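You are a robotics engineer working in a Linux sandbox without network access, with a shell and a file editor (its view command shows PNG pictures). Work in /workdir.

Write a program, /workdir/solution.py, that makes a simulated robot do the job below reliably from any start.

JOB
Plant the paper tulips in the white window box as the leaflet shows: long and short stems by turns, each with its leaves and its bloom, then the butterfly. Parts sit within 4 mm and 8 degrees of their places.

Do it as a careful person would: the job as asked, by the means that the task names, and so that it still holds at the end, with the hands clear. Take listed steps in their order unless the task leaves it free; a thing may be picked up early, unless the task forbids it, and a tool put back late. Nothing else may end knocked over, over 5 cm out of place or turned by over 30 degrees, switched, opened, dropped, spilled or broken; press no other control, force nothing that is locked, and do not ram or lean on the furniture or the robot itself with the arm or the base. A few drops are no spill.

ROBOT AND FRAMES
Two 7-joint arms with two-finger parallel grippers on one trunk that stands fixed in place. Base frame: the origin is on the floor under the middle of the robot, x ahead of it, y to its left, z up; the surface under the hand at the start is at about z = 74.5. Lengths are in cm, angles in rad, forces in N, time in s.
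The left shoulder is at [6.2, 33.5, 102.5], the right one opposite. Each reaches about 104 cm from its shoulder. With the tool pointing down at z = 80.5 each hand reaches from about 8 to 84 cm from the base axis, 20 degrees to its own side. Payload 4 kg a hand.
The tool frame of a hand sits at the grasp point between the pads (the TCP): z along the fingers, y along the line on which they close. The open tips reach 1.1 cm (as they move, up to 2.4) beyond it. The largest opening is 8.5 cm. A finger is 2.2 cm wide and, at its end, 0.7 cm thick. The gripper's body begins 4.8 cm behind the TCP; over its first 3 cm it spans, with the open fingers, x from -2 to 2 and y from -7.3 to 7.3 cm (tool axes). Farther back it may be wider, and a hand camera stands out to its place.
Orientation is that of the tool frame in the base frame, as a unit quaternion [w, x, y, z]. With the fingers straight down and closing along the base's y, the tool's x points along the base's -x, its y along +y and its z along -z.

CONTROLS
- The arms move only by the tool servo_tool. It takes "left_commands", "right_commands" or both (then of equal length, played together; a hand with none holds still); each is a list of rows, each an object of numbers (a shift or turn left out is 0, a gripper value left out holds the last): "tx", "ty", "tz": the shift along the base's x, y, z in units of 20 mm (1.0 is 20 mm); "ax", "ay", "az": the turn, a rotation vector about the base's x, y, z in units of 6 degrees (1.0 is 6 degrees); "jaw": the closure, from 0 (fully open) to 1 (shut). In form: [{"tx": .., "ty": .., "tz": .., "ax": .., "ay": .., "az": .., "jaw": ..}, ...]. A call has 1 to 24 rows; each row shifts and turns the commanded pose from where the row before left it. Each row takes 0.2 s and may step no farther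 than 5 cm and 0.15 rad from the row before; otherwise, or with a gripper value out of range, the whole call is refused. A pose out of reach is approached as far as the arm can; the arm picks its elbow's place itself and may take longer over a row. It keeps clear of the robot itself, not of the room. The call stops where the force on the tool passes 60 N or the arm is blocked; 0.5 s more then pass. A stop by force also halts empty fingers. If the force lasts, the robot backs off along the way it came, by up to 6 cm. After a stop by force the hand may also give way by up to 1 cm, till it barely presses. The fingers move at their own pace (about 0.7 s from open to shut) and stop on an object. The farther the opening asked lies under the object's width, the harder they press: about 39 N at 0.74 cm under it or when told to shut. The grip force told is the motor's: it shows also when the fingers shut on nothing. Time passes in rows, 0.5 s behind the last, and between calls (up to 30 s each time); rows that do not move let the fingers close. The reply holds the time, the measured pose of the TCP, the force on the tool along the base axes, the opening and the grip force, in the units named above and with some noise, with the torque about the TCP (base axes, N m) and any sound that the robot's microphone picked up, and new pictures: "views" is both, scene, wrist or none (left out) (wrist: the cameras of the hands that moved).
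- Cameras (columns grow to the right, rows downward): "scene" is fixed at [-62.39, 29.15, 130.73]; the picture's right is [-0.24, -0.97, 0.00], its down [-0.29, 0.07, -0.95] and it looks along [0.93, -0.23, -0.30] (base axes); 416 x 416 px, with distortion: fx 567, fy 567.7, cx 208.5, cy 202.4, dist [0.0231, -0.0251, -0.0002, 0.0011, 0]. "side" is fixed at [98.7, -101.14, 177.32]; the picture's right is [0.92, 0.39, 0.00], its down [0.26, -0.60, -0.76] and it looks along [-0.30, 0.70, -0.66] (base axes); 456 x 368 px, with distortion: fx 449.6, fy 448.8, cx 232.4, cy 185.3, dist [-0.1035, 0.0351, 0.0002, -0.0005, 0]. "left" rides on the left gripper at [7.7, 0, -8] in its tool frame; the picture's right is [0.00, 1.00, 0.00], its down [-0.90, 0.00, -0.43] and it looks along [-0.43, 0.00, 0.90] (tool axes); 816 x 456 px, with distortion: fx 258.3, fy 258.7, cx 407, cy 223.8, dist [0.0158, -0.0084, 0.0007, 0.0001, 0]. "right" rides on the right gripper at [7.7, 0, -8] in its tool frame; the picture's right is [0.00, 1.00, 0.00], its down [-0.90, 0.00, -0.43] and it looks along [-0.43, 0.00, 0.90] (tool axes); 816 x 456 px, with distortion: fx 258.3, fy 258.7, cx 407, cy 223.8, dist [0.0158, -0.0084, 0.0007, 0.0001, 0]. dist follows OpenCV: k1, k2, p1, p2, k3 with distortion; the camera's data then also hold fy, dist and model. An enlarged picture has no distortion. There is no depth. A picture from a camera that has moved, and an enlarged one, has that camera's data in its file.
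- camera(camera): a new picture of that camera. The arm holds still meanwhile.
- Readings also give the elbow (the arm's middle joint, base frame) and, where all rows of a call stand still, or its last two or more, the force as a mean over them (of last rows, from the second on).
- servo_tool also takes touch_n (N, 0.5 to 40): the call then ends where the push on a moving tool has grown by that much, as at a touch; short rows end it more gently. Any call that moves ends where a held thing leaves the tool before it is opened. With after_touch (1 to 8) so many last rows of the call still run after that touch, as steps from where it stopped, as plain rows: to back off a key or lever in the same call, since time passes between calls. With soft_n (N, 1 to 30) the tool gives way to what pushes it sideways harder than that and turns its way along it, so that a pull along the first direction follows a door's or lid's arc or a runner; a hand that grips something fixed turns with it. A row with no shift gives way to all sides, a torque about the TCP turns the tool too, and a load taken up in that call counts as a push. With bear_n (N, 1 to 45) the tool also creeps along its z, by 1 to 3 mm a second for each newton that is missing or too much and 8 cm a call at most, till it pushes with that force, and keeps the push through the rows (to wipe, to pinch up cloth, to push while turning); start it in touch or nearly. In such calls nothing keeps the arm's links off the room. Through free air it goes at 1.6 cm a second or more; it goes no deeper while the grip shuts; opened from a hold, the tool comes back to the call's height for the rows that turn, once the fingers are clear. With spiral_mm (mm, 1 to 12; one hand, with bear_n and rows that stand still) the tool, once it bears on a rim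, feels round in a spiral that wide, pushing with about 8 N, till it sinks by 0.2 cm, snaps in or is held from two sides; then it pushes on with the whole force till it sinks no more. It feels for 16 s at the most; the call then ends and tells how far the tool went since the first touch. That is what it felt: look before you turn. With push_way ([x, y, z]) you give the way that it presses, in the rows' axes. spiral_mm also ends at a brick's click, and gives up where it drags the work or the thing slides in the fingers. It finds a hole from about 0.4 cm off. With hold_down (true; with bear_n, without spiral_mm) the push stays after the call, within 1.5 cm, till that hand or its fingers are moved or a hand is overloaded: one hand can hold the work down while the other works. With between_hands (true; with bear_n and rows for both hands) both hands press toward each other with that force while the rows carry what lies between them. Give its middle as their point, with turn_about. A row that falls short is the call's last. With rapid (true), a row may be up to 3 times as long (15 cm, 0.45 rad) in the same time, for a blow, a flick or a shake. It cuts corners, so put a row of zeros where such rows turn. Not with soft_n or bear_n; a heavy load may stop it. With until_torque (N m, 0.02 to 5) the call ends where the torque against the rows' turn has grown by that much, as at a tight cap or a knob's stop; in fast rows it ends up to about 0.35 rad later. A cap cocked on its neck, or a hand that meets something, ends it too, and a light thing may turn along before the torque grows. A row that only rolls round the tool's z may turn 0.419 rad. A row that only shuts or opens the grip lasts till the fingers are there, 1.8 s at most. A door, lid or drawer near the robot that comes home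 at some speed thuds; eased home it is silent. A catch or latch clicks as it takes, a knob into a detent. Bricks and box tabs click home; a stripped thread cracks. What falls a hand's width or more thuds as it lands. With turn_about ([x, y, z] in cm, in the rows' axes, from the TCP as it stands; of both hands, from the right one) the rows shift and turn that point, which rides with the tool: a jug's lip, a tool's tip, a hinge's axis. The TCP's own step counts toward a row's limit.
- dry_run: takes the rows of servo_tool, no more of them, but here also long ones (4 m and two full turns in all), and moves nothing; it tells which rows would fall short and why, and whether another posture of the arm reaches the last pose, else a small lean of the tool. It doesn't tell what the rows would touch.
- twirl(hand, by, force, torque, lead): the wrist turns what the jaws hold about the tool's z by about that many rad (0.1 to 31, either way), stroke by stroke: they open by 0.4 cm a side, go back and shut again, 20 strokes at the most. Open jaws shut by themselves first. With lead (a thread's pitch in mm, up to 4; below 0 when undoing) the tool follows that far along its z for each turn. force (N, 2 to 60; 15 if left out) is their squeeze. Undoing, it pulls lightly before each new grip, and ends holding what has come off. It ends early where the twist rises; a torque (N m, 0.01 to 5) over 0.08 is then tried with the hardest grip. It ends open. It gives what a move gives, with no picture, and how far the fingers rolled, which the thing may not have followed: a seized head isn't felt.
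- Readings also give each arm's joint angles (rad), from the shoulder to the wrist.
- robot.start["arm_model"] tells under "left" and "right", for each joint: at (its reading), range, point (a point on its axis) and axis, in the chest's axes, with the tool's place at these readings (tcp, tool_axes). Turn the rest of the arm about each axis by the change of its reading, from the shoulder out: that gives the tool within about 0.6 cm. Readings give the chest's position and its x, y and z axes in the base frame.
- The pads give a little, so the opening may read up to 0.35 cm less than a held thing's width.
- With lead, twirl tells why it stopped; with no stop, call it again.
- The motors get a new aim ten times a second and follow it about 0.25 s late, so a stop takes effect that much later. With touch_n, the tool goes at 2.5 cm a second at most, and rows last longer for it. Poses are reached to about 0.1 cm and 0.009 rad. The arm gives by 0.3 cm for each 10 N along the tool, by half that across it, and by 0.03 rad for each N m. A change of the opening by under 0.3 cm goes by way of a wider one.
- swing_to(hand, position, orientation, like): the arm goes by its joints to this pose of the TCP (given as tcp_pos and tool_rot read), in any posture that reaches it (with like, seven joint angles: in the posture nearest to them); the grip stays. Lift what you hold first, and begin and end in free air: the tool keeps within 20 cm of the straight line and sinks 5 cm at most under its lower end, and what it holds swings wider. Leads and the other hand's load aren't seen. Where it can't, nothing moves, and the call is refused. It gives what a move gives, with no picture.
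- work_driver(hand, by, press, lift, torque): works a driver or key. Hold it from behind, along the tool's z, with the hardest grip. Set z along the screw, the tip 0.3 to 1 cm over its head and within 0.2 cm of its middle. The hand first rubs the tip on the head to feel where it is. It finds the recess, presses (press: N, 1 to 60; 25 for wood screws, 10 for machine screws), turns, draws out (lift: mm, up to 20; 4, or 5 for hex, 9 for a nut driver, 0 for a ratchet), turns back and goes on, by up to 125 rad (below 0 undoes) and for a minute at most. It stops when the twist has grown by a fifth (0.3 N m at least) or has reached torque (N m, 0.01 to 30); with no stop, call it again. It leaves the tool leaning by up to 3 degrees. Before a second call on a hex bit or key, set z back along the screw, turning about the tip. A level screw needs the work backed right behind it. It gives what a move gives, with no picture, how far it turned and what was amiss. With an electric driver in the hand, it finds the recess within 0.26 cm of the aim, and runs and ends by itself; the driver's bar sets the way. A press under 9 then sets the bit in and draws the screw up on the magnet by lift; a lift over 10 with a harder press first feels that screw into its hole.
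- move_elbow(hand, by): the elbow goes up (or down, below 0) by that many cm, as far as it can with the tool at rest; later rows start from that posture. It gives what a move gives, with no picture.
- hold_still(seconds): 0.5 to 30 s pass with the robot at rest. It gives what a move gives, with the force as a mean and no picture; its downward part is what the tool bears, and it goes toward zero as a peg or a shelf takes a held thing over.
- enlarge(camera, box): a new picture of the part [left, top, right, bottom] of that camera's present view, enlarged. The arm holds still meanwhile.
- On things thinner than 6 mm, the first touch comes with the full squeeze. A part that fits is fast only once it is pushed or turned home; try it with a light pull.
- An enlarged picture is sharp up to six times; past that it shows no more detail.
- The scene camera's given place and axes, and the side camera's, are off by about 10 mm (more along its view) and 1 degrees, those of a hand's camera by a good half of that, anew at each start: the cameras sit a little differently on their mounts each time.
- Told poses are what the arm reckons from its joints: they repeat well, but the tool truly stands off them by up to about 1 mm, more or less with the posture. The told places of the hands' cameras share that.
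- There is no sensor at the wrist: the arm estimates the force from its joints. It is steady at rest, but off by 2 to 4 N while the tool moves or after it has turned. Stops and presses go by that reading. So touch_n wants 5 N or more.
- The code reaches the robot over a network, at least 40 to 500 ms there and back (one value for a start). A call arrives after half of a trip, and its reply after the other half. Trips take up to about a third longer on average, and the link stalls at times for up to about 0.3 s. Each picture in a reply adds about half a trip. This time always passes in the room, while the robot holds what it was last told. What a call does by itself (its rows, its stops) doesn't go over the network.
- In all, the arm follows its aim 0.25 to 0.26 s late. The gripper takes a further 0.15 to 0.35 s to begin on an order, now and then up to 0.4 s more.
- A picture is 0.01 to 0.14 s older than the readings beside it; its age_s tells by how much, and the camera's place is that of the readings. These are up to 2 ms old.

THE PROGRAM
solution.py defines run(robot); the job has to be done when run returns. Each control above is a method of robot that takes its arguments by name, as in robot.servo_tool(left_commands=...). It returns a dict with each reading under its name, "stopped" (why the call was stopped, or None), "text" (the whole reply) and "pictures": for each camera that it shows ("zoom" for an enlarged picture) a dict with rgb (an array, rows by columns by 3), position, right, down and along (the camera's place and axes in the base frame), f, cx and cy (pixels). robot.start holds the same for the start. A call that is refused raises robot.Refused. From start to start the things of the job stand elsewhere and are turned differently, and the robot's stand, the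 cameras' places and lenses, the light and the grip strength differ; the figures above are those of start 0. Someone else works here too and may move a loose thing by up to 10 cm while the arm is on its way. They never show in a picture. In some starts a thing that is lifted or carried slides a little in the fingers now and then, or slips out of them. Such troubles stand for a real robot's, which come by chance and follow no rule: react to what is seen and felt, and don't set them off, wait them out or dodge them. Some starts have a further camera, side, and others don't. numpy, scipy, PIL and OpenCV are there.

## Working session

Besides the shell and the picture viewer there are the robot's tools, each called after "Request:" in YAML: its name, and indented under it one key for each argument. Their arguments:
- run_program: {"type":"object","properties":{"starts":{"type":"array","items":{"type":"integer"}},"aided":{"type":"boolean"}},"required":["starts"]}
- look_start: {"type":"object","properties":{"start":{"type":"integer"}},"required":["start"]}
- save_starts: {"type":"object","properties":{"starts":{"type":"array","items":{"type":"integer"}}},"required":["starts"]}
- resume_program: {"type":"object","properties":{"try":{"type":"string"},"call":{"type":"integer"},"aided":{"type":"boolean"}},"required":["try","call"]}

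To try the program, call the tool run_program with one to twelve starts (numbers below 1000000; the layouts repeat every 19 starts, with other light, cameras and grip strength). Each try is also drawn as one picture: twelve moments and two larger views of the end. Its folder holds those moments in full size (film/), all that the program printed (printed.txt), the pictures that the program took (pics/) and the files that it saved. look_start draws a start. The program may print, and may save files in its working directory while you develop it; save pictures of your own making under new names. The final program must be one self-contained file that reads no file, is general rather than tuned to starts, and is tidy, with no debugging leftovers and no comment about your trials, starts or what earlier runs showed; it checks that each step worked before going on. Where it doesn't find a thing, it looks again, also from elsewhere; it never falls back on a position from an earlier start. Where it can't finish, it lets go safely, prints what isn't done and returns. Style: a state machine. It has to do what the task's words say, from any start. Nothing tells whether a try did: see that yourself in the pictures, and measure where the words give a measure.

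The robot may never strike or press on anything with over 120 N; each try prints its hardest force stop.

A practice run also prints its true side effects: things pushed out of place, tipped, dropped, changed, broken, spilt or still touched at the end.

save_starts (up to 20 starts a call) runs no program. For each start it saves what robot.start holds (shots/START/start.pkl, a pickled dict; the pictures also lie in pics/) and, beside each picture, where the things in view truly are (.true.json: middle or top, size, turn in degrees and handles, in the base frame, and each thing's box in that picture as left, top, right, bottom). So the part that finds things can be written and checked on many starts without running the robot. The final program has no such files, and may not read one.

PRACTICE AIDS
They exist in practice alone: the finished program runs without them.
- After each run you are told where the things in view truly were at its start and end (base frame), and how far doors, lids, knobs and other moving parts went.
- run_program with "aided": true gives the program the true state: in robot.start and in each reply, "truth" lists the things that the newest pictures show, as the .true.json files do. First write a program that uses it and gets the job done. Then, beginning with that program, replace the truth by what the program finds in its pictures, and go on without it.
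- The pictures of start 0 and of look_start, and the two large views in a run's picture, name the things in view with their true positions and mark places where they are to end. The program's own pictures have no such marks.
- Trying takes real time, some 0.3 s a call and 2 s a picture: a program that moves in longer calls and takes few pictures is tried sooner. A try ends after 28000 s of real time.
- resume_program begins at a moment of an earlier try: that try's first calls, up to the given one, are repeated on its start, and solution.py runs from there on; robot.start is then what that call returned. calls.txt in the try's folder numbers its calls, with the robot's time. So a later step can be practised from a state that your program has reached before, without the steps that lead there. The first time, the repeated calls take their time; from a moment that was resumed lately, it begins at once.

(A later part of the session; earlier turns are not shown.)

```bash
cd /workdir && cat src/j_job.py
```

```text
# ---------------------------------------------------------------------------------------------
# The job

STATE_LIMIT, TRIES_A_TASK, HUNTS_IN_A_ROW = 700, 18, 3
PARKING = {"right": (24, -52, 114), "left": (24, 52, 114)}
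OVERVIEWS = [((40, -14, 114), 15, 25), ((58, -16, 114), 15, 30), ((44, -6, 114), 0, 0),
             ((44, -20, 114), -20, 30), ((44, 0, 114), 45, 30), ((34, -8, 112), 10, 10)]
PROBES = [[np.zeros(3), *(carry(spin, radius * X) for spin in turns_about_z(count))]
          for radius, count in ((0, 0), (0.25, 6), (0.45, 8))]


class Once:
    """Lets something be done once to each part at each place."""

    def __init__(self):
        self.done = []

    def take(self, part):
        """Whether it is due; from now on it is not."""
        due = not any(other is part and part.shape.distance(place, part.place) < 1 for other, place in self.done)
        if due:
            self.done.append((part, part.place))
        return due

    def forget(self, part):
        self.done = [(other, place) for other, place in self.done if other is not part]


class Job:
    """The state machine. Each state is a method that returns the next one."""

    def __init__(self, robot):
        self.scene = Scene()
        self.arms = [Arm(robot, "right"), Arm(robot, "left")]
        self.tries = Counter()
        self.views, self.hunts, self.surveys = [], 0, 0
        self.reviewed, self.cleared, self.foreseen = Once(), Once(), Once()
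        self.route = self.picks = self.pick = None
        self.failed = []
        self.hold = self.station = self.spot = self.mouth = None
        self.misses = self.mishaps = 0

    def run(self):
        state = self.clear_hands
        for count in range(STATE_LIMIT + 20):
            if count >= STATE_LIMIT and self.hold is None:
                state = self.finish
            try:
                state = state()
            except Setback as setback:
                print(f"{state.__name__}: {setback}")
                state = self.recover
            if state is None:
                return

    @property
    def part(self):
        return self.route.part

    # Finding things

    def clear_hands(self):
        for arm in self.arms:
            arm.glide([moved(arm.tool, (PARKING[arm.side][2] - arm.tool[2, 3]) * Z)], opening=2.0)
        left = self.arms[1]
        left.parked = left.glide([pose(PARKING["left"], left.tool[:3, :3])])
        return self.find_box

    def find_box(self):
        self.scene.kit = None
        self.surveys += 1
        for overview in OVERVIEWS[self.surveys - 1:]:
            try:
                self.arm.travel(hand_pose(*overview), self.scene.obstacles())
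            except NoWay:
                continue
            self.views = [self.arm.photograph()]
            self.scene.kit = find_kit(self.views[0])
            if self.scene.kit is not None:
                return self.survey
        print("the window box is not in sight")
        return self.finish

    def survey(self):
        scene = self.scene
        self.views = tour(self.arm, scene, table_points(scene), 6, self.views)
        self.views += tour(self.arm, scene, carry(scene.kit, HOLES), 6)
        scene.kit = calibrate(self.arm, self.views, scene.kit, HOLES, kit_is_known=False)
        reconsider(scene, self.views)
        return self.choose

    def inspect(self):
        """Looks afresh at the doubted parts and round them."""
        around = [carry(spin, 7 * X) for spin in turns_about_z(6)]
        doubted = [part for part in self.scene.located() if part.doubted]
        points = np.vstack([np.vstack([Shape.thin_out(part.points, 1.8), part.middle + around]) for part in doubted])
        self.views, self.hunts = tour(self.arm, self.scene, points, 3), 0
        reconsider(self.scene, self.views)
        return self.choose

    def hunt(self):
        """Looks for the missing parts all over the table."""
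        self.hunts += 1
        self.views = tour(self.arm, self.scene, table_points(self.scene), 4, self.views[-10:])
        reconsider(self.scene, self.views)
        return self.choose

    # Deciding

    def choose(self):
        scene = self.scene
        if any(part.doubted for part in scene.located()):
            return self.inspect
        if scene.missing() and self.hunts < HUNTS_IN_A_ROW:
            return self.hunt
        for task in TASKS:
            if not task.doer(scene) and (not task.stem or task.stem.doer(scene)) and self.tries[task] < TRIES_A_TASK:
                self.tries[task] += 1
                return self.plan(task)
        return self.finish

    def plan(self, task):
        scene, goal = self.scene, self.scene.kit @ task.place
        planted = [other.doer(scene) for other in TASKS]
        spare = [part for part in scene.located(but=planted) if part.name == task.name]
        askew = [part for part in spare if length((part.place - goal)[:2, 3]) < 1.5]
        if self.review(askew):
            return self.inspect
        routes = [Route(scene, self.arms, part, goal) for part in askew or spare]
        self.route, self.picks = self.best_of(routes, roundabout=False)
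        if not self.picks or self.picks[0].cost > 6:
            self.route, self.picks = self.best_of(routes, roundabout=True)
        if not self.picks and self.review(askew or spare):
            return self.inspect
        wanted = (self.route or routes[0]).part if routes else None
        in_the_way = wanted and self.in_the_way(wanted, goal, planted)
        for route in self.last_resorts(in_the_way, [] if self.picks else askew or spare):
            picks = route.picks(True, self.failed)
            if picks:
                self.route, self.picks = route, picks
                break
        if not self.picks:
            self.tries[task] = TRIES_A_TASK
            raise Setback(f"no way to fetch a {task.name}")
        return self.take_arm

    def last_resorts(self, in_the_way, out_of_reach):
        """Routes that move a part which is in the way, or that rescue one which no proper grip reaches."""
        if in_the_way:
            yield Route(self.scene, self.arms, in_the_way)
        for part in out_of_reach + [in_the_way] * bool(in_the_way):
            yield Rescue(self.scene, self.arms, part)

    def review(self, parts):
        """Doubts those of the parts that have not had a second look where they are; True if there are any."""
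        for part in parts:
            part.doubted = self.reviewed.take(part)
        return any(part.doubted for part in parts)

    def best_of(self, routes, roundabout):
        best = None, []
        for route in routes:
            picks = route.picks(roundabout, self.failed)
            if picks and (not best[1] or picks[0].cost < best[1][0].cost):
                best = route, picks
            if roundabout and picks and picks[0].cost < 15:
                break
        return best

    def in_the_way(self, part, goal, planted):
        """A part that has to be moved before this one is planted, or None."""
        scene = self.scene
        above = part_above(scene, part, part.place) or part_above(scene, part, goal)
        if above:
            return above
        loose = [other for other in scene.located(but=[part, *planted]) if other.shape not in STEMS]
        if not self.picks:
            near = sorted(loose, key=lambda other: length(other.middle - part.middle))
            return next((other for other in near if length(other.middle - part.middle) < 10 and self.cleared.take(other)), None)
        return next((other for other in loose if self.foreseen.take(other) and self.will_be_walled_in(other)), None)

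    def will_be_walled_in(self, part):
        """Whether the parts that are planted before this one will leave the hand no good grip on it."""
        scene = self.scene
        last = max(number for number, task in enumerate(TASKS) if task.name == part.name)
        planted = [carry(scene.kit @ task.place, task.shape.points) for task in TASKS[:last]]
        costs = []
        for more in (planted, ()):
            obstacles = scene.obstacles(but=scene.parts, more=more)
            station = Station.of(part, scene, obstacles)
            grips = grips_for(part.shape)
            cost = access(self.arms, part.shape.symmetries, [station], grips, obstacles)[1][:, 0].min(-1)
            costs.append((cost + [[grip.cost + arm.reluctance for grip in grips] for arm in self.arms]).min())
        return costs[0] > costs[1] + 4

    # Fetching a part

    def take_arm(self):
        """Parks the other arm, and calibrates this one's camera when it is first used."""
        wanted = self.picks[0].arm
        if wanted is not self.arm:
            self.park(self.arm)
            self.arm = wanted
        if not wanted.calibrated:
            holes, views = free_holes(self.scene), []
            for count in (5, 3, 3):
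                views = tour(wanted, self.scene, carry(self.scene.kit, holes), count, views)
                try:
                    calibrate(wanted, views, self.scene.kit, holes, kit_is_known=True)
                    align_camera(wanted, views, self.scene)
                    return self.approach
                except Setback as setback:
                    print(f"{wanted.side} camera: {setback}")
            self.park(wanted)
            self.arms.remove(wanted)
            return self.choose
        return self.approach

    def park(self, arm):
        if not arm.parked:
            for heading in (0, 90, -90, 180):
                try:
                    arm.travel(hand_pose(PARKING[arm.side], heading, 0), self.scene.obstacles())
                except NoWay:
                    continue
                arm.parked = True
                return
            raise NoWay(f"no way to park the {arm.side} arm")

    def approach(self):
        """Brings the open fingers before the part."""
        arm = self.arm
        for self.pick in (pick for pick in self.picks if pick.arm is arm and pick.cost < self.picks[0].cost + 4):
            tool, way_out = self.pick.tool, self.pick.station.way_out(self.pick.tool)
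            try:
                arm.travel(backed(tool, STAND_OFF), self.scene.obstacles(), self.pick.grip.opening, then=[tool, *way_out])
                return self.verify
            except NoWay:
                self.failed.append(self.pick)
        raise NoWay(f"no way to the {self.part.name}")

    def verify(self):
        """Checks that the part and its neighbours are still in their places, and trims the pick."""
        part, scene, planned = self.part, self.scene, self.part.place
        view = look(self.arm, scene)
        if part.sights and not part.doubted:
            part.place = part.shape.most_like(refit(part, planned, part.sights, scene), planned)
            tally = Sight(view, part, part.place, scene).tally(part.place, 0.1 + part.leeway)
            if tally.shown > 0.2 and not tally.confirms:
                part.doubt(view)
        if any(other.doubted for other in scene.located()) or part.shape.distance(planned, part.place) > 0.7:
            return self.choose
        if part.shape not in STEMS or part.place[2, 2] > 0.95:
            self.pick.tool = part.place @ inverse(planned) @ self.pick.tool
        return self.grasp

    def grasp(self):
        arm, part, tool, grip = self.arm, self.part, self.pick.tool, self.pick.grip
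        self.failed.append(self.pick)
        arm.glide([backed(tool, STAND_OFF - 1)], pace=1.0)
        arm.settle(backed(tool, STAND_OFF - 1), np.zeros(3), 0.12)
        part.doubted = True
        if not arm.glide([tool], pace=0.5, touch_n=10):
            raise Setback(f"the fingers met something before the {part.name}")
        arm.settle(tool, np.zeros(3), 0.12)
        arm.set_fingers(0 if isinstance(self.route, Rescue) else grip.width - 0.7)
        if not self.grips_something() or arm.width > grip.width + 0.6:
            raise Setback(f"the fingers did not close on the {part.name}")
        part.place = arm.tool @ grip.lining_up @ inverse(arm.tool) @ part.place
        if part.shape not in RODS and part.place[2, 2] > 0.99:
            part.place = fit_gripped(arm.photograph(part.points), part, self.scene)
        self.hold, self.misses, self.mishaps = inverse(arm.tool) @ part.place, 0, 0
        part.doubted, part.sights, part.alarms = False, [], []
        self.reviewed.forget(part)
        return self.lift

    def lift(self):
        if not self.arm.glide(self.pick.station.way_out(self.arm.tool), pace=0.5, touch_n=25):
            raise Setback(f"the {self.part.name} did not come up freely")
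        self.see_hold(close=False)
        return self.bring

    def grips_something(self):
        return self.arm.width > self.arm.opening + 0.12

    def see_hold(self, close):
        """Measures how the part sits in the fingers. Returns the view."""
        arm, part = self.arm, self.part
        arm.play([{"tx": 0.0}])
        part.place = arm.tool @ self.hold
        if not self.grips_something():
            raise Setback(f"the {part.name} has slipped out")
        for enlarged in ([True, False] if close else [False]):
            view = arm.photograph([*part.points, *self.points_to_aim_by()]) if enlarged else look(arm, self.scene, part)
            place = fit_held(view, part, self.scene)
            if place is not None:
                if close or part.shape.distance(place, part.place) > 1.2:
                    part.place, self.hold = place, inverse(arm.tool) @ place
                return view
        raise Setback(f"the {part.name} does not show in the fingers")

    def points_to_aim_by(self):
        mouth = self.scene.mouth(self.part, self.spot)
        return [] if mouth is None else mouth + 0.8 * SIGNS * (1, 1, 0)

    # Putting it in its place

    def bring(self):
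        """Carries the part to above its goal, else to a way station, else back to where it was."""
        arm, part, origin = self.arm, self.part, self.pick.station
        grip = replace(self.pick.grip, hold=inverse(self.hold), for_planting=self.pick.grip.for_planting and self.misses < len(PROBES))
        load = carry(self.hold, part.shape.points)
        drops = self.route.drops(arm, grip) if self.mishaps < 2 else []
        for station, tool in chain(drops, [(origin, origin.place @ grip.hold)]):
            self.station, self.spot = station, tool @ self.hold
            try:
                arm.travel(self.hover(), self.route.obstacles, load=load, then=[tool, backed(tool, STAND_OFF)])
            except NoWay:
                continue
            if station is self.route.goal and self.pick in self.failed:
                self.failed.remove(self.pick)
            self.misses = 0
            return self.put_down if self.mishaps > 2 or isinstance(self.route, Rescue) else self.aim
        return self.put_down

    def hover(self):
        """The tool pose that holds the part above its spot; a rod so high that its hole shows."""
        in_hole = self.part.shape in RODS and self.scene.mouth(self.part, self.spot) is not None
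        return moved(self.spot, self.station.lift + (2.0 if in_hole else 0.3) * Z) @ inverse(self.hold)

    def aim(self):
        """Looks closely at the part above its spot, and sets it straight."""
        arm, part, scene = self.arm, self.part, self.scene
        for _ in range(3):
            expected = self.hold
            view = self.see_hold(close=True)
            if part.shape.distance(self.hold, expected) < 1.0:
                break
            tool = self.spot @ inverse(self.hold)
            if self.route.obstacles.hand_gap(np.array([tool, self.hover()]), self.pick.grip.opening).min() < 0.15:
                return self.bring
            arm.travel(self.hover(), self.route.obstacles, load=carry(self.hold, part.shape.points))
        self.mouth = scene.mouth(part, self.spot)
        if self.mouth is not None and part.shape in RODS:
            pixel = hole_pixel(view, self.mouth, 0.35)
            if pixel is not None:
                self.mouth = view.on_level(pixel[None], self.mouth[2])[0]
        return self.set_down if self.mouth is None else self.insert

    def insert(self):
        """Feels the part into its hole or onto its stem, and pushes it home."""
        arm, part = self.arm, self.part
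        home, foot = self.spot @ inverse(self.hold), self.hold[:3, 3]
        entry = moved(home, self.mouth - self.spot[:3, 3])
        for probe in PROBES[self.misses]:
            above = moved(entry, probe + 0.8 * Z)
            arm.glide([above], pace=0.5, touch_n=10)
            arm.settle(above, foot)
            if arm.sink(entry[2, 3] - 1.3, 0.15, 6):
                break
            arm.glide([moved(arm.tool, (above[2, 3] - arm.tool[2, 3]) * Z)], pace=0.5)
        else:
            return self.try_again
        return self.push_home

    def push_home(self):
        """Takes the part down to its place. One that jams is held more lightly, so that it can right itself."""
        arm, part, home = self.arm, self.part, self.spot @ inverse(self.hold)
        entered = arm.tool[2, 3]
        if part.shape not in RODS:
            arm.glide([moved(home, 0.6 * Z)], pace=0.5, touch_n=10)
        for touch in (6, 12, 12):
            arm.sink(home[2, 3] + 0.5, 0.3, touch)
            arm.sink(home[2, 3] - (0.05 if part.shape is LEAF else 0.8), 0.15, touch)
            if arm.tool[2, 3] < home[2, 3] + 0.3:
                return self.release
            if part.shape is LEAF and touch > 6 and arm.opening < arm.width - 0.4:
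                arm.set_fingers(arm.width - 0.1)
        threaded = part.shape is LEAF or part.shape in RODS and arm.tool[2, 3] < entered - 0.6
        return self.release if threaded else self.try_again

    def try_again(self):
        arm = self.arm
        print(f"the {self.part.name} did not go home")
        self.misses += 1
        if not arm.glide([moved(arm.tool, (self.hover()[2, 3] - arm.tool[2, 3]) * Z)], pace=0.5, touch_n=25):
            raise Setback(f"the {self.part.name} did not come up freely")
        return self.aim if self.misses < len(PROBES) else self.bring

    def set_down(self):
        tool = self.spot @ inverse(self.hold)
        self.arm.glide([moved(tool, 0.7 * Z)], pace=0.5, touch_n=8)
        self.arm.sink(tool[2, 3] - 0.1, 0.15, 6)
        return self.release

    def put_down(self):
        """Lowers the part where the hand is, until it touches."""
        self.arm.sink(self.scene.kit[2, 3] - 3, 0.4, 6)
        self.station = Station(self.arm.tool @ self.hold, np.zeros(3))
        return self.release

    def release(self):
        """Lets go, draws back, and checks where the part is."""
        arm, part, scene = self.arm, self.part, self.scene
        part.place, self.hold = self.station.settling @ arm.tool @ self.hold, None
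        arm.set_fingers(self.pick.grip.opening)
        part.doubted = True
        if not arm.glide([backed(arm.tool, STAND_OFF)], pace=0.5, touch_n=12):
            raise Setback(f"the fingers did not come away from the {part.name}")
        part.doubted, part.sights, part.place = False, [], scene.threaded(part, part.place)
        look(arm, scene)
        if not part.sights or part.place[2, 2] < 0.97:
            part.doubted = True
            return self.choose
        seen = refit(part, part.place, part.sights, scene)
        if self.station is not self.route.goal or part.shape.distance(seen, part.place) > 0.5:
            part.place = seen
        return self.choose

    # Setbacks, and the end

    def recover(self):
        arm = self.arm
        if not self.arms[0].calibrated:
            return self.find_box
        if self.hold is not None:
            arm.play([{"tx": 0.0}] * 3)
            self.part.place = arm.tool @ self.hold
            self.mishaps += 1
            if self.grips_something():
                return self.bring if self.mishaps < 4 else self.put_down
            self.hold, self.part.doubted = None, True
        if self.pick is not None and arm.width < self.pick.grip.opening - 0.4:
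            arm.set_fingers(self.pick.grip.opening)
        if self.scene.obstacles().hand_gap(arm.tool[None], arm.width)[0] < 1.5:
            arm.withdraw(-STAND_OFF * arm.tool[:3, 2], self.scene.obstacles(but=self.scene.parts))
        return self.choose

    def finish(self):
        if self.scene.kit is not None:
            try:
                self.park(self.arm)
            except Setback as setback:
                print(setback)
        undone = [f"{task.name} at hole {task.hole + 1}" for task in TASKS if self.scene.kit is None or not task.doer(self.scene)]
        print("Not done: " + ", ".join(undone) if undone else "The window box is planted.")


def run(robot):
    Job(robot).run()
```

```bash
cd /workdir && cat src/d_arm.py src/b_robot.py
```

```text
# ---------------------------------------------------------------------------------------------
# Moving an arm


class Setback(Exception):
    """A step did not work."""


class NoWay(Setback):
    """The hand finds no clear way to a pose."""


def hand_pose(position, heading, tilt):
    """The tool pose with the fingers down, tilted away from the robot, and the camera on the far side."""
    return moved(turn(Z, heading) @ turn(Y, -tilt) @ turn(X, 180), position)


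@lru_cache(maxsize=None)
def roomy_postures(side):
    """Postures with the hand high over the table."""
    toward = np.sign(SHOULDERS[side][1])
    spots = ((44, 22 * toward, 118), (60, 5 * toward, 122), (46, -4 * toward, 120))
    tools = [hand_pose(spot, 0, tilt) @ spin for spot in spots for tilt in (0, 40, 80) for spin in turns_about_z(4)]
    joints, cost, _ = all_postures(side, np.array(tools))
    upright = len(ELBOW_SWIVELS) // 2
    return joints[:, :, upright][np.isfinite(cost[:, :, upright])]


class Trip:
    """The ways to a tool pose. The servo leads the hand out of the clutter and into it;
    in the open, the servo or a swing of the joints carries it over."""

    STEP, TOP = 1.3, SURFACE_HEIGHT + 42
    MOVES = np.array([move for move in product((-1, 0, 1), (-1, 0, 1), (0, 1)) if any(move)])

    def __init__(self, arm, obstacles, opening, load=None):
        self.arm, self.side, self.obstacles, self.opening, self.load = arm, arm.side, obstacles, opening, load
        self.swings = {}

    def gaps(self, tools):
        return self.obstacles.hand_gap(tools, self.opening, self.load)

    def is_clear(self, path, margin, growth=0.15):
        """Whether the hand keeps the margin, or near the ends as much as it has there."""
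        gaps = self.gaps(path)
        come = np.r_[0, np.cumsum(length(np.diff(path[:, :3, 3], axis=0)) + angle_between(path[1:], path[:-1]) / 5)]
        needed = np.minimum(gaps[0] + growth * come, max(gaps[-1], 0.5) + growth * (come[-1] - come)) - 0.3
        return (gaps >= np.minimum(needed, margin)).all()

    def way_up(self, tool):
        """Tool poses in small steps from this one up into the open, or as high as a way is found."""
        queue, seen, best = [(0, 0, [(0, 0, 0)], self.gaps(tool[None])[0])], {(0, 0, 0)}, [(0, 0, 0)]
        while queue and len(seen) < 2500 and tool[2, 3] + self.STEP * best[-1][2] < self.TOP:
            _, cost, trail, widest = heappop(queue)
            best = trail if trail[-1][2] > best[-1][2] else best
            cells = [cell for cell in map(tuple, trail[-1] + self.MOVES) if cell not in seen]
            if cells:
                seen.update(cells)
                tools = moved(np.tile(tool, (len(cells), 1, 1)), self.STEP * np.array(cells))
                for cell, gap, strain in zip(cells, self.gaps(tools), best_postures(self.side, tools)[0]):
                    if gap >= min(widest - 0.25, 1.2) and np.isfinite(strain):
                        total = cost + length(np.subtract(cell, trail[-1])) + max(2.5 - gap, 0) + strain / 2
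                        heappush(queue, (total - 4 * cell[2], total, trail + [cell], max(widest, gap)))
        return moved(np.tile(tool, (len(best), 1, 1)), self.STEP * np.array(best))

    def track(self, joints, path):
        """The joint angles along a path, as far as the servo follows it with the arm clear of the room."""
        track, elbows = follow(self.side, joints, path)
        clear = self.obstacles.arm_gap(path[:len(track)], elbows) > 1 if len(track) else []
        return track[:np.argmin([*clear, False])]

    def goal_postures(self, onward):
        """Joint angles at the start of a path from which the servo can follow it, the nearest and easiest first."""
        found = []
        for guide in {len(onward) // 2, 0}:
            joints, cost, _ = (values[0] for values in all_postures(self.side, onward[guide][None]))
            cost = cost + 0.15 * ((joints - self.arm.joints) ** 2).sum(-1)
            for branch, swivel in enumerate(cost.argmin(1)):
                if np.isfinite(cost[branch, swivel]):
                    back = self.track(joints[branch, swivel], onward[guide::-1])
                    if len(back) > guide and len(self.track(back[-1], onward)) == len(onward):
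                        found.append((cost[branch, swivel], back[-1]))
        found = [joints for _, joints in sorted(found, key=lambda entry: entry[0])]
        return [joints for i, joints in enumerate(found) if all(length(joints - other) > 1 for other in found[:i])][:3]

    def arc(self, first, last):
        """The tool's poses and the elbow's places in a swing."""
        frames = [arm_frames(self.side, joints) for joints in line(first, last, 0.06)]
        return np.array([tool for tool, _, _ in frames]), np.array([points[3] for _, _, points in frames])

    def can_swing(self, postures):
        for first, last in zip(postures, postures[1:]):
            key = (*first, *last)
            if key not in self.swings:
                arc, elbows = self.arc(first, last)
                before_trunk = min(arc[:, 0, 3].min(), backed(arc, HAND_LENGTH)[:, 0, 3].min()) > 14
                self.swings[key] = before_trunk and self.obstacles.arm_gap(arc, elbows).min() > 1 and self.is_clear(arc, 2.5, 0.3)
            if not self.swings[key]:
                return False
        return True

    def sweep(self, postures):
        """How high a swing takes the tool, plus how far it strays aside."""
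        places = self.arc(*postures)[0][:, :3, 3]
        return places[:, 2].max() + cKDTree(line(places[0, :2], places[-1, :2], 1)).query(places[:, :2])[0].max()

    def can_servo(self, leave, arrive, onward, with_ease):
        across = straight_path([leave[-1], arrive[-1]], 1.5)
        if not self.is_clear(across, 1.5):
            return False
        path = np.vstack([leave, across, arrive[::-1], onward])
        track = self.track(self.arm.joints, path)
        if len(track) < len(path) or not with_ease:
            return len(track) == len(path)
        joints, (strain, elbow) = track[-len(onward)], best_postures(self.side, onward[:1])
        return length(arm_frames(self.side, joints)[2][3] - elbow[0]) < 18 and joint_strain(joints) < strain[0] + 1

    def ways(self, goal, then):
        """The ways, lowest first: the poses to leave by, the postures to swing through, and the poses to arrive by."""
        def up_to(way, height):
            return way[:np.searchsorted(way[:, 2, 3], height - 0.1) + 1]

        start, onward = self.arm.tool, straight_path([goal, *then], 2.0)
        if self.can_servo(start[None], goal[None], onward, with_ease=True):
            yield start[None], [], goal[None]
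        ends = self.goal_postures(onward)
        if not ends:
            return
        out, into = self.way_up(start), self.way_up(goal)
        firsts = np.vstack([self.arm.joints, self.track(self.arm.joints, out)[1:]])
        lasts = [np.vstack([end, self.track(end, into)[1:]]) for end in ends]
        heights = np.minimum(max(start[2, 3], goal[2, 3]) + np.array([0, 4, 9, 15, 22, 40]), self.TOP)
        options = []
        for height in np.unique(heights):
            leave, arrive = up_to(out[:len(firsts)], height), up_to(into, height)
            swings = [[firsts[len(leave) - 1], last[len(arrive) - 1]] for last in lasts if len(last) >= len(arrive)]
            options += [(height, leave, [], arrive, True), (height + 25, leave, [], arrive, False)]
            options += [(self.sweep(swing) + 4 + joint_strain(swing[1]), leave, swing, arrive, True) for swing in swings]
        for _, leave, swing, arrive, with_ease in sorted(options, key=lambda option: option[0]):
            if self.can_swing(swing) if swing else self.can_servo(leave, arrive, onward, with_ease):
                yield leave, swing, arrive
        for count, last in product((1, 2), lasts):
            chains = ([firsts[-1], *stops, last[-1]] for stops in product(roomy_postures(self.side), repeat=count))
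            for swing in filter(self.can_swing, sorted(chains, key=lambda swing: length(np.diff(swing, axis=0)).sum())[:300]):
                yield out[:len(firsts)], swing, into[:len(last)]


def corners_of(path):
    """The poses of a path without those that it runs straight through."""
    steps = np.diff(path[:, :3, 3], axis=0)
    return [tool for tool, bend in zip(path, [1, *length(np.diff(steps, axis=0)), 1]) if bend > 0.01]


class Arm:
    def __init__(self, robot, side):
        self.robot, self.side = robot, side
        self.camera_error = np.eye(4)
        self.calibrated = self.parked = False
        self.read(robot.start)
        self.opening = self.width

    @property
    def reluctance(self):
        """The cost of using this arm. The right one does the work wherever it can."""
        return 0 if self.side == "right" else 2 if self.calibrated else 5

    @property
    def lowest(self):
        return carry(self.tool, hand_shape(round(self.width, 1)).corners)[:, 2].min()

    def read(self, reply):
        w, x, y, z = reply[f"{self.side}_tool_rot"]
        self.tool = pose(reply[f"{self.side}_tcp_pos"], Rotation.from_quat([x, y, z, w]).as_matrix())
        self.joints = np.array(reply[f"{self.side}_joint angles"])
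        self.width = reply[f"{self.side}_grip_width"]
        self.force = np.array(reply[f"{self.side}_wrist_force"])
        self.stopped = reply.get("stopped")

    def play(self, rows, **options):
        """Runs servo rows; False if they were stopped."""
        for first in range(0, len(rows), 24):
            try:
                self.read(self.robot.servo_tool(**{f"{self.side}_commands": rows[first:first + 24]}, **options))
            except self.robot.Refused as refusal:
                raise Setback(f"the move was refused ({refusal})")
            if self.stopped:
                return False
        return True

    def jaw(self, opening):
        self.opening = float(np.clip(opening, 0, FULL_OPENING))
        return {"jaw": 1 - self.opening / FULL_OPENING}

    def glide(self, stops, pace=4.0, opening=None, **options):
        """Moves along straight lines through the stops, by pace cm a row."""
        rows = []
        for start, end in zip([self.tool, *stops], stops):
            path = straight_path([start, end], pace, min(0.14, 0.06 * pace))
            shift, swivel = (path[1] - start)[:3, 3] / 2, np.degrees(rotation_between(start, path[1])) / 6
            row = dict(zip(("tx", "ty", "tz", "ax", "ay", "az"), map(float, (*shift, *swivel))))
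            rows += [dict(row) for _ in path[1:]] + [{"tx": 0.0}]
        if opening is not None:
            rows[0].update(self.jaw(opening))
        return self.play(rows[:-1], **options)

    def set_fingers(self, opening):
        self.play([self.jaw(opening), {"tx": 0.0}])

    def sink(self, height, pace, touch):
        """Goes straight down until the TCP is at this height; False if it touches something first."""
        return self.tool[2, 3] < height + 0.03 or self.glide([moved(self.tool, (height - self.tool[2, 3]) * Z)], pace, touch_n=touch)

    def withdraw(self, shift, obstacles):
        """Shifts the hand as far as the way is clear and the joints can follow."""
        trip, path = Trip(self, obstacles, self.width), straight_path([self.tool, moved(self.tool, shift)], 1.5)
        path = path[:len(follow(self.side, self.joints, path)[0])]
        while len(path) > 1 and not trip.is_clear(path, 0.5, 0):
            path = path[:-1]
        if len(path) > 1:
            self.glide([path[-1]], pace=2.0)

    def is_at(self, goal, tolerance=0.6):
        return length((goal - self.tool)[:3, 3]) < tolerance and angle_between(goal, self.tool) < 4 * tolerance

    def settle(self, goal, point, tolerance=0.05):
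        """Trims the pose until a point of the tool frame is where the goal pose puts it."""
        for _ in range(4):
            miss = carry(goal, point) - carry(self.tool, point)
            skew = angle_between(goal, self.tool) > 0.7
            if length(miss * (1, 1, 0.4)) < tolerance and not skew:
                break
            self.glide([goal if skew else moved(self.tool, miss)], pace=1.0)

    def swing(self, postures):
        """Goes by the joints through the postures, in short stretches; False if that is refused or stopped."""
        for first, last in zip(postures, postures[1:]):
            for joints in np.linspace(first, last, int(np.abs(last - first)[:6].max() / 1.2) + 2)[1:]:
                tool = arm_frames(self.side, joints)[0]
                x, y, z, w = Rotation.from_matrix(tool[:3, :3]).as_quat().tolist()
                try:
                    self.read(self.robot.swing_to(hand=self.side, position=tool[:3, 3].tolist(),
                                                  orientation=[w, x, y, z], like=joints.tolist()))
                except self.robot.Refused:
                    return False
                if self.stopped or np.abs(self.joints - joints).max() > 0.5:
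                    return False
        return True

    def travel(self, goal, obstacles, opening=None, load=None, then=()):
        """Goes to the goal by a clear way, in a posture that can go on through the poses in then."""
        self.parked = False
        for failures in range(6):
            trip = Trip(self, obstacles, max(opening or 0, self.width), load)
            ways = list(islice(trip.ways(goal, then), failures // 2 + 1))
            if not ways:
                break
            leave, postures, arrive = ways[-1]
            out, into = corners_of(leave)[1:], corners_of(arrive[::-1])
            if not postures:
                self.glide(out + into, opening=opening)
            elif self.glide(out) and self.swing(postures):
                self.glide(into, opening=opening)
            if self.stopped:
                raise Setback(f"stopped on the way ({self.stopped})")
            if self.is_at(goal):
                return
        raise NoWay("no clear way")

    def photograph(self, points=None):
        """A view of the hand camera: all of it, or enlarged round some points."""
        whole = np.array([816, 456])
        half, middle = whole / 2, whole / 2
        if points is not None:
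            local = carry(inverse(self.tool @ CAMERA_MOUNT @ self.camera_error), points)
            pixels = middle + 258 * local[:, :2] / np.maximum(local[:, 2:], 2)
            half = half * np.clip(((np.ptp(pixels, axis=0) + 36) / whole).max(), 0.18, 1)
            middle = np.clip((pixels.min(0) + pixels.max(0)) / 2, half, whole - half)
        box = np.round([*(middle - half), *(middle + half)]).astype(int).tolist()
        return View(self.robot.enlarge(camera=self.side, box=box)["pictures"]["zoom"], self)


# ---------------------------------------------------------------------------------------------
# The robot's build

UPPER_ARM, FOREARM, HAND_LENGTH = 42.08, 31.44, 30.95
SHOULDERS = {"right": np.array([6, -33, 102.48]), "left": np.array([6, 33, 102.48])}
JOINT_SENSE = {"right": np.array([1, 1, -1, 1, -1, 1, -1]), "left": np.array([-1, 1, 1, 1, 1, 1, 1])}
JOINT_LOW = np.array([-3.054, -2.199, -3.054, 0.035, -3.054, -2.042, -3.054])
JOINT_HIGH = np.array([3.054, 2.199, 3.054, 2.53, 3.054, 2.042, 3.054])
ELBOW_SWIVELS = np.radians(np.arange(-60, 61, 15))
ARM_RADIUS = 5.5
FULL_OPENING = 8.52
PAD_LENGTH, PAD_WIDTH = 3.75, 2.2
CAMERA_MOUNT = frame((7.7, 0, -8), (-0.9026, 0, -0.4305), (-0.4305, 0, 0.9026))


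def tip_reach(opening):
    """How far the finger tips reach beyond the TCP at this opening."""
    return np.sqrt(5.75 ** 2 - (opening / 2 - 0.56) ** 2) - 3.3


@lru_cache(maxsize=None)
def hand_shape(opening):
    """The hand as boxes in the tool frame. The first two are the pads."""
    inner, tip = opening / 2, tip_reach(opening)
    crank = 0.8 * (1 - opening / FULL_OPENING)
    rocker = (3.06 + 3.17 * np.cos(crank - 0.12), -8.35 + 3.17 * np.sin(crank - 0.12))
    knuckle = (inner + 2.56, tip - 5.1)

    def link(start, end, half_width, half_thickness):
        start, end = np.r_[0, start], np.r_[0, end]
        half = np.array([half_width, half_thickness, length(end - start) / 2 + 0.4])
        return frame((start + end) / 2, np.cross(end - start, X), end - start), half

    finger = [
        block((-1.1, inner, tip - PAD_LENGTH), (1.1, inner + 0.75, tip)),
        block((-0.8, inner + 0.7, tip - 4.4), (0.8, inner + 1.45, tip - 1.3)),
        link((inner + 0.8, tip - 4.45), knuckle, 1.35, 0.55),
        link(knuckle, rocker, 1.35, 0.55),
        link((inner + 0.76, tip - 4.45), (1.32, -7.75), 1.95, 0.55),
    ]
    both = [(side @ place, half) for place, half in finger for side in (np.eye(4), turn(Z, 180))]
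    return Boxes(both + [
        block((-2, -2.4, -7), (2, 2.4, -4.6)),
        block((-2, -6.0, -9.6), (2, 6.0, -6.2)),
        block((-3.8, -4.3, -14), (3.8, 4.3, -7.8)),
        block((6.2, -1.4, -12), (9.8, 1.4, -6.6)),
        block((-4.7, -4.8, -19), (9.2, 4.8, -11.8)),
        block((-5.9, -2.5, -14.5), (0, 2.5, -10.6)),
        block((-4.6, -4.6, -HAND_LENGTH - 3), (4.6, 4.6, -14)),
    ])


def arm_frames(side, joints):
    """The tool's pose, and each joint's axis and a point on it."""
    axes, place = np.eye(3), SHOULDERS[side]
    joint_axes, joint_points = np.empty((7, 3)), np.empty((7, 3))
    hand = 1 if side == "right" else -1
    links = ((0, 0), (-1.18, 0), (0, UPPER_ARM), (1.28, 0), (0, FOREARM), (0, 0), (0, HAND_LENGTH))
    for i, (aside, onward) in enumerate(links):
        angle = joints[i] * JOINT_SENSE[side][i]
        c, s = np.cos(angle), np.sin(angle)
        joint_axes[i], joint_points[i] = axes[:, 2 - i % 2] * JOINT_SENSE[side][i], place
        axes = axes @ ([[c, 0, s], [0, 1, 0], [-s, 0, c]] if i % 2 else [[c, -s, 0], [s, c, 0], [0, 0, 1]])
        place = place + axes @ (0, hand * aside, onward)
    return pose(place, axes * (-1, -1, 1)), joint_axes, joint_points


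def joint_room(joints):
    return np.minimum(joints - JOINT_LOW, JOINT_HIGH - joints)


def joint_strain(joints):
    """How awkward a posture is."""
    near_limit = (np.maximum(0.45 - joint_room(joints), 0) ** 2).sum(-1)
    return 8 * near_limit + (joints ** 2 * (0.12, 0, 0.12, 0, 0.1, 0, 0.06)).sum(-1)


def all_postures(side, tools):
    """Joint angles, their cost and the elbow's place, by tool pose, branch of the wrist and swivel of the elbow."""
    def dot(a, b):
        return (a * b).sum(-1)

    def spin(angle, a, b):
        return np.cos(angle)[..., None] * a + np.sin(angle)[..., None] * b

    wrist = (backed(tools, HAND_LENGTH)[:, :3, 3] - SHOULDERS[side])[:, None]
    span, way = length(wrist), unit(wrist)
    along = (UPPER_ARM ** 2 - FOREARM ** 2 + span ** 2) / (2 * span)
    across = np.sqrt(np.maximum(UPPER_ARM ** 2 - along ** 2, 0))
    up = unit(Z - way * way[..., 2:])
    elbow = way * along[..., None] + across[..., None] * spin(ELBOW_SWIVELS, up, np.cross(way, up))
    upper, fore = unit(elbow), unit(wrist - elbow)
    q1, q2 = np.arctan2(upper[..., 1], upper[..., 0]), np.arccos(upper[..., 2])
    y2 = spin(q1, Y, -X)
    x2 = np.cross(y2, upper)
    q3, q4 = np.arctan2(dot(fore, y2), dot(fore, x2)), np.arccos(np.clip(dot(fore, upper), -1, 1))
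    y4 = spin(q3, y2, -x2)
    tool_x, tool_y, tool_z = (tools[:, None, :3, i] for i in range(3))
    q5 = np.arctan2(dot(tool_z, y4), dot(tool_z, np.cross(y4, fore)))
    q6 = np.arccos(np.clip(dot(tool_z, fore), -1, 1))
    q7 = np.arctan2(-dot(tool_y, fore), dot(tool_x, fore))
    back = np.abs(q1) + np.abs(q3) > np.pi
    shoulder = [q1 + np.pi * back, np.where(back, -q2, q2), q3 + np.pi * back, q4]
    branches = [np.stack(shoulder + hand, -1) for hand in ([q5, q6, q7], [q5 + np.pi, -q6, q7 + np.pi])]
    joints = ((np.stack(branches, 1) + np.pi) % (2 * np.pi) - np.pi) * JOINT_SENSE[side]
    cost = np.where(joint_room(joints).min(-1) > 0.1, joint_strain(joints) + ELBOW_SWIVELS ** 2, np.inf)
    by_other_arm = wrist[:, 0, 1] * np.sign(SHOULDERS[side][1]) < -62
    cost[(span[:, 0] > UPPER_ARM + FOREARM - 0.3) | (wrist[:, 0, 0] < 12) | by_other_arm] = np.inf
    return joints, cost, elbow + SHOULDERS[side]


def best_postures(side, tools):
    """The cost of the best posture for each tool pose, and its elbow's place."""
    _, cost, elbows = all_postures(side, tools)
    return cost.min((1, 2)), elbows[np.arange(len(tools)), cost.min(1).argmin(1)]


def follow(side, joints, path):
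    """Joint angles and elbow places as the servo follows a path, as far as it can."""
    track, elbows = [], []
    least_room = np.minimum(joint_room(joints) - 0.03, 0.06)
    joints = np.maximum(joints, JOINT_LOW + (0, 0, 0, 0.15, 0, 0, 0))
    for goal in path:
        before = joints
        for _ in range(12):
            tool, axes, points = arm_frames(side, joints)
            error = np.r_[(goal[:3, 3] - tool[:3, 3]) / 100, rotation_between(tool, goal)]
            if length(error * (5, 5, 5, 1, 1, 1)) < (0.003 if track else 0.02):
                break
            jacobian = np.vstack([np.cross(axes, tool[:3, 3] - points).T / 100, axes.T])
            step = jacobian.T @ np.linalg.solve(jacobian @ jacobian.T + 1e-5 * np.eye(6), error)
            joints = joints + step / max(1, np.abs(step).max() / 0.2)
        else:
            break
        if np.abs(joints - before).max() > 0.6 or (joint_room(joints) < least_room).any():
            break
        track.append(joints)
        elbows.append(points[3])
    return np.reshape(track, (-1, 7)), np.reshape(elbows, (-1, 3))
```

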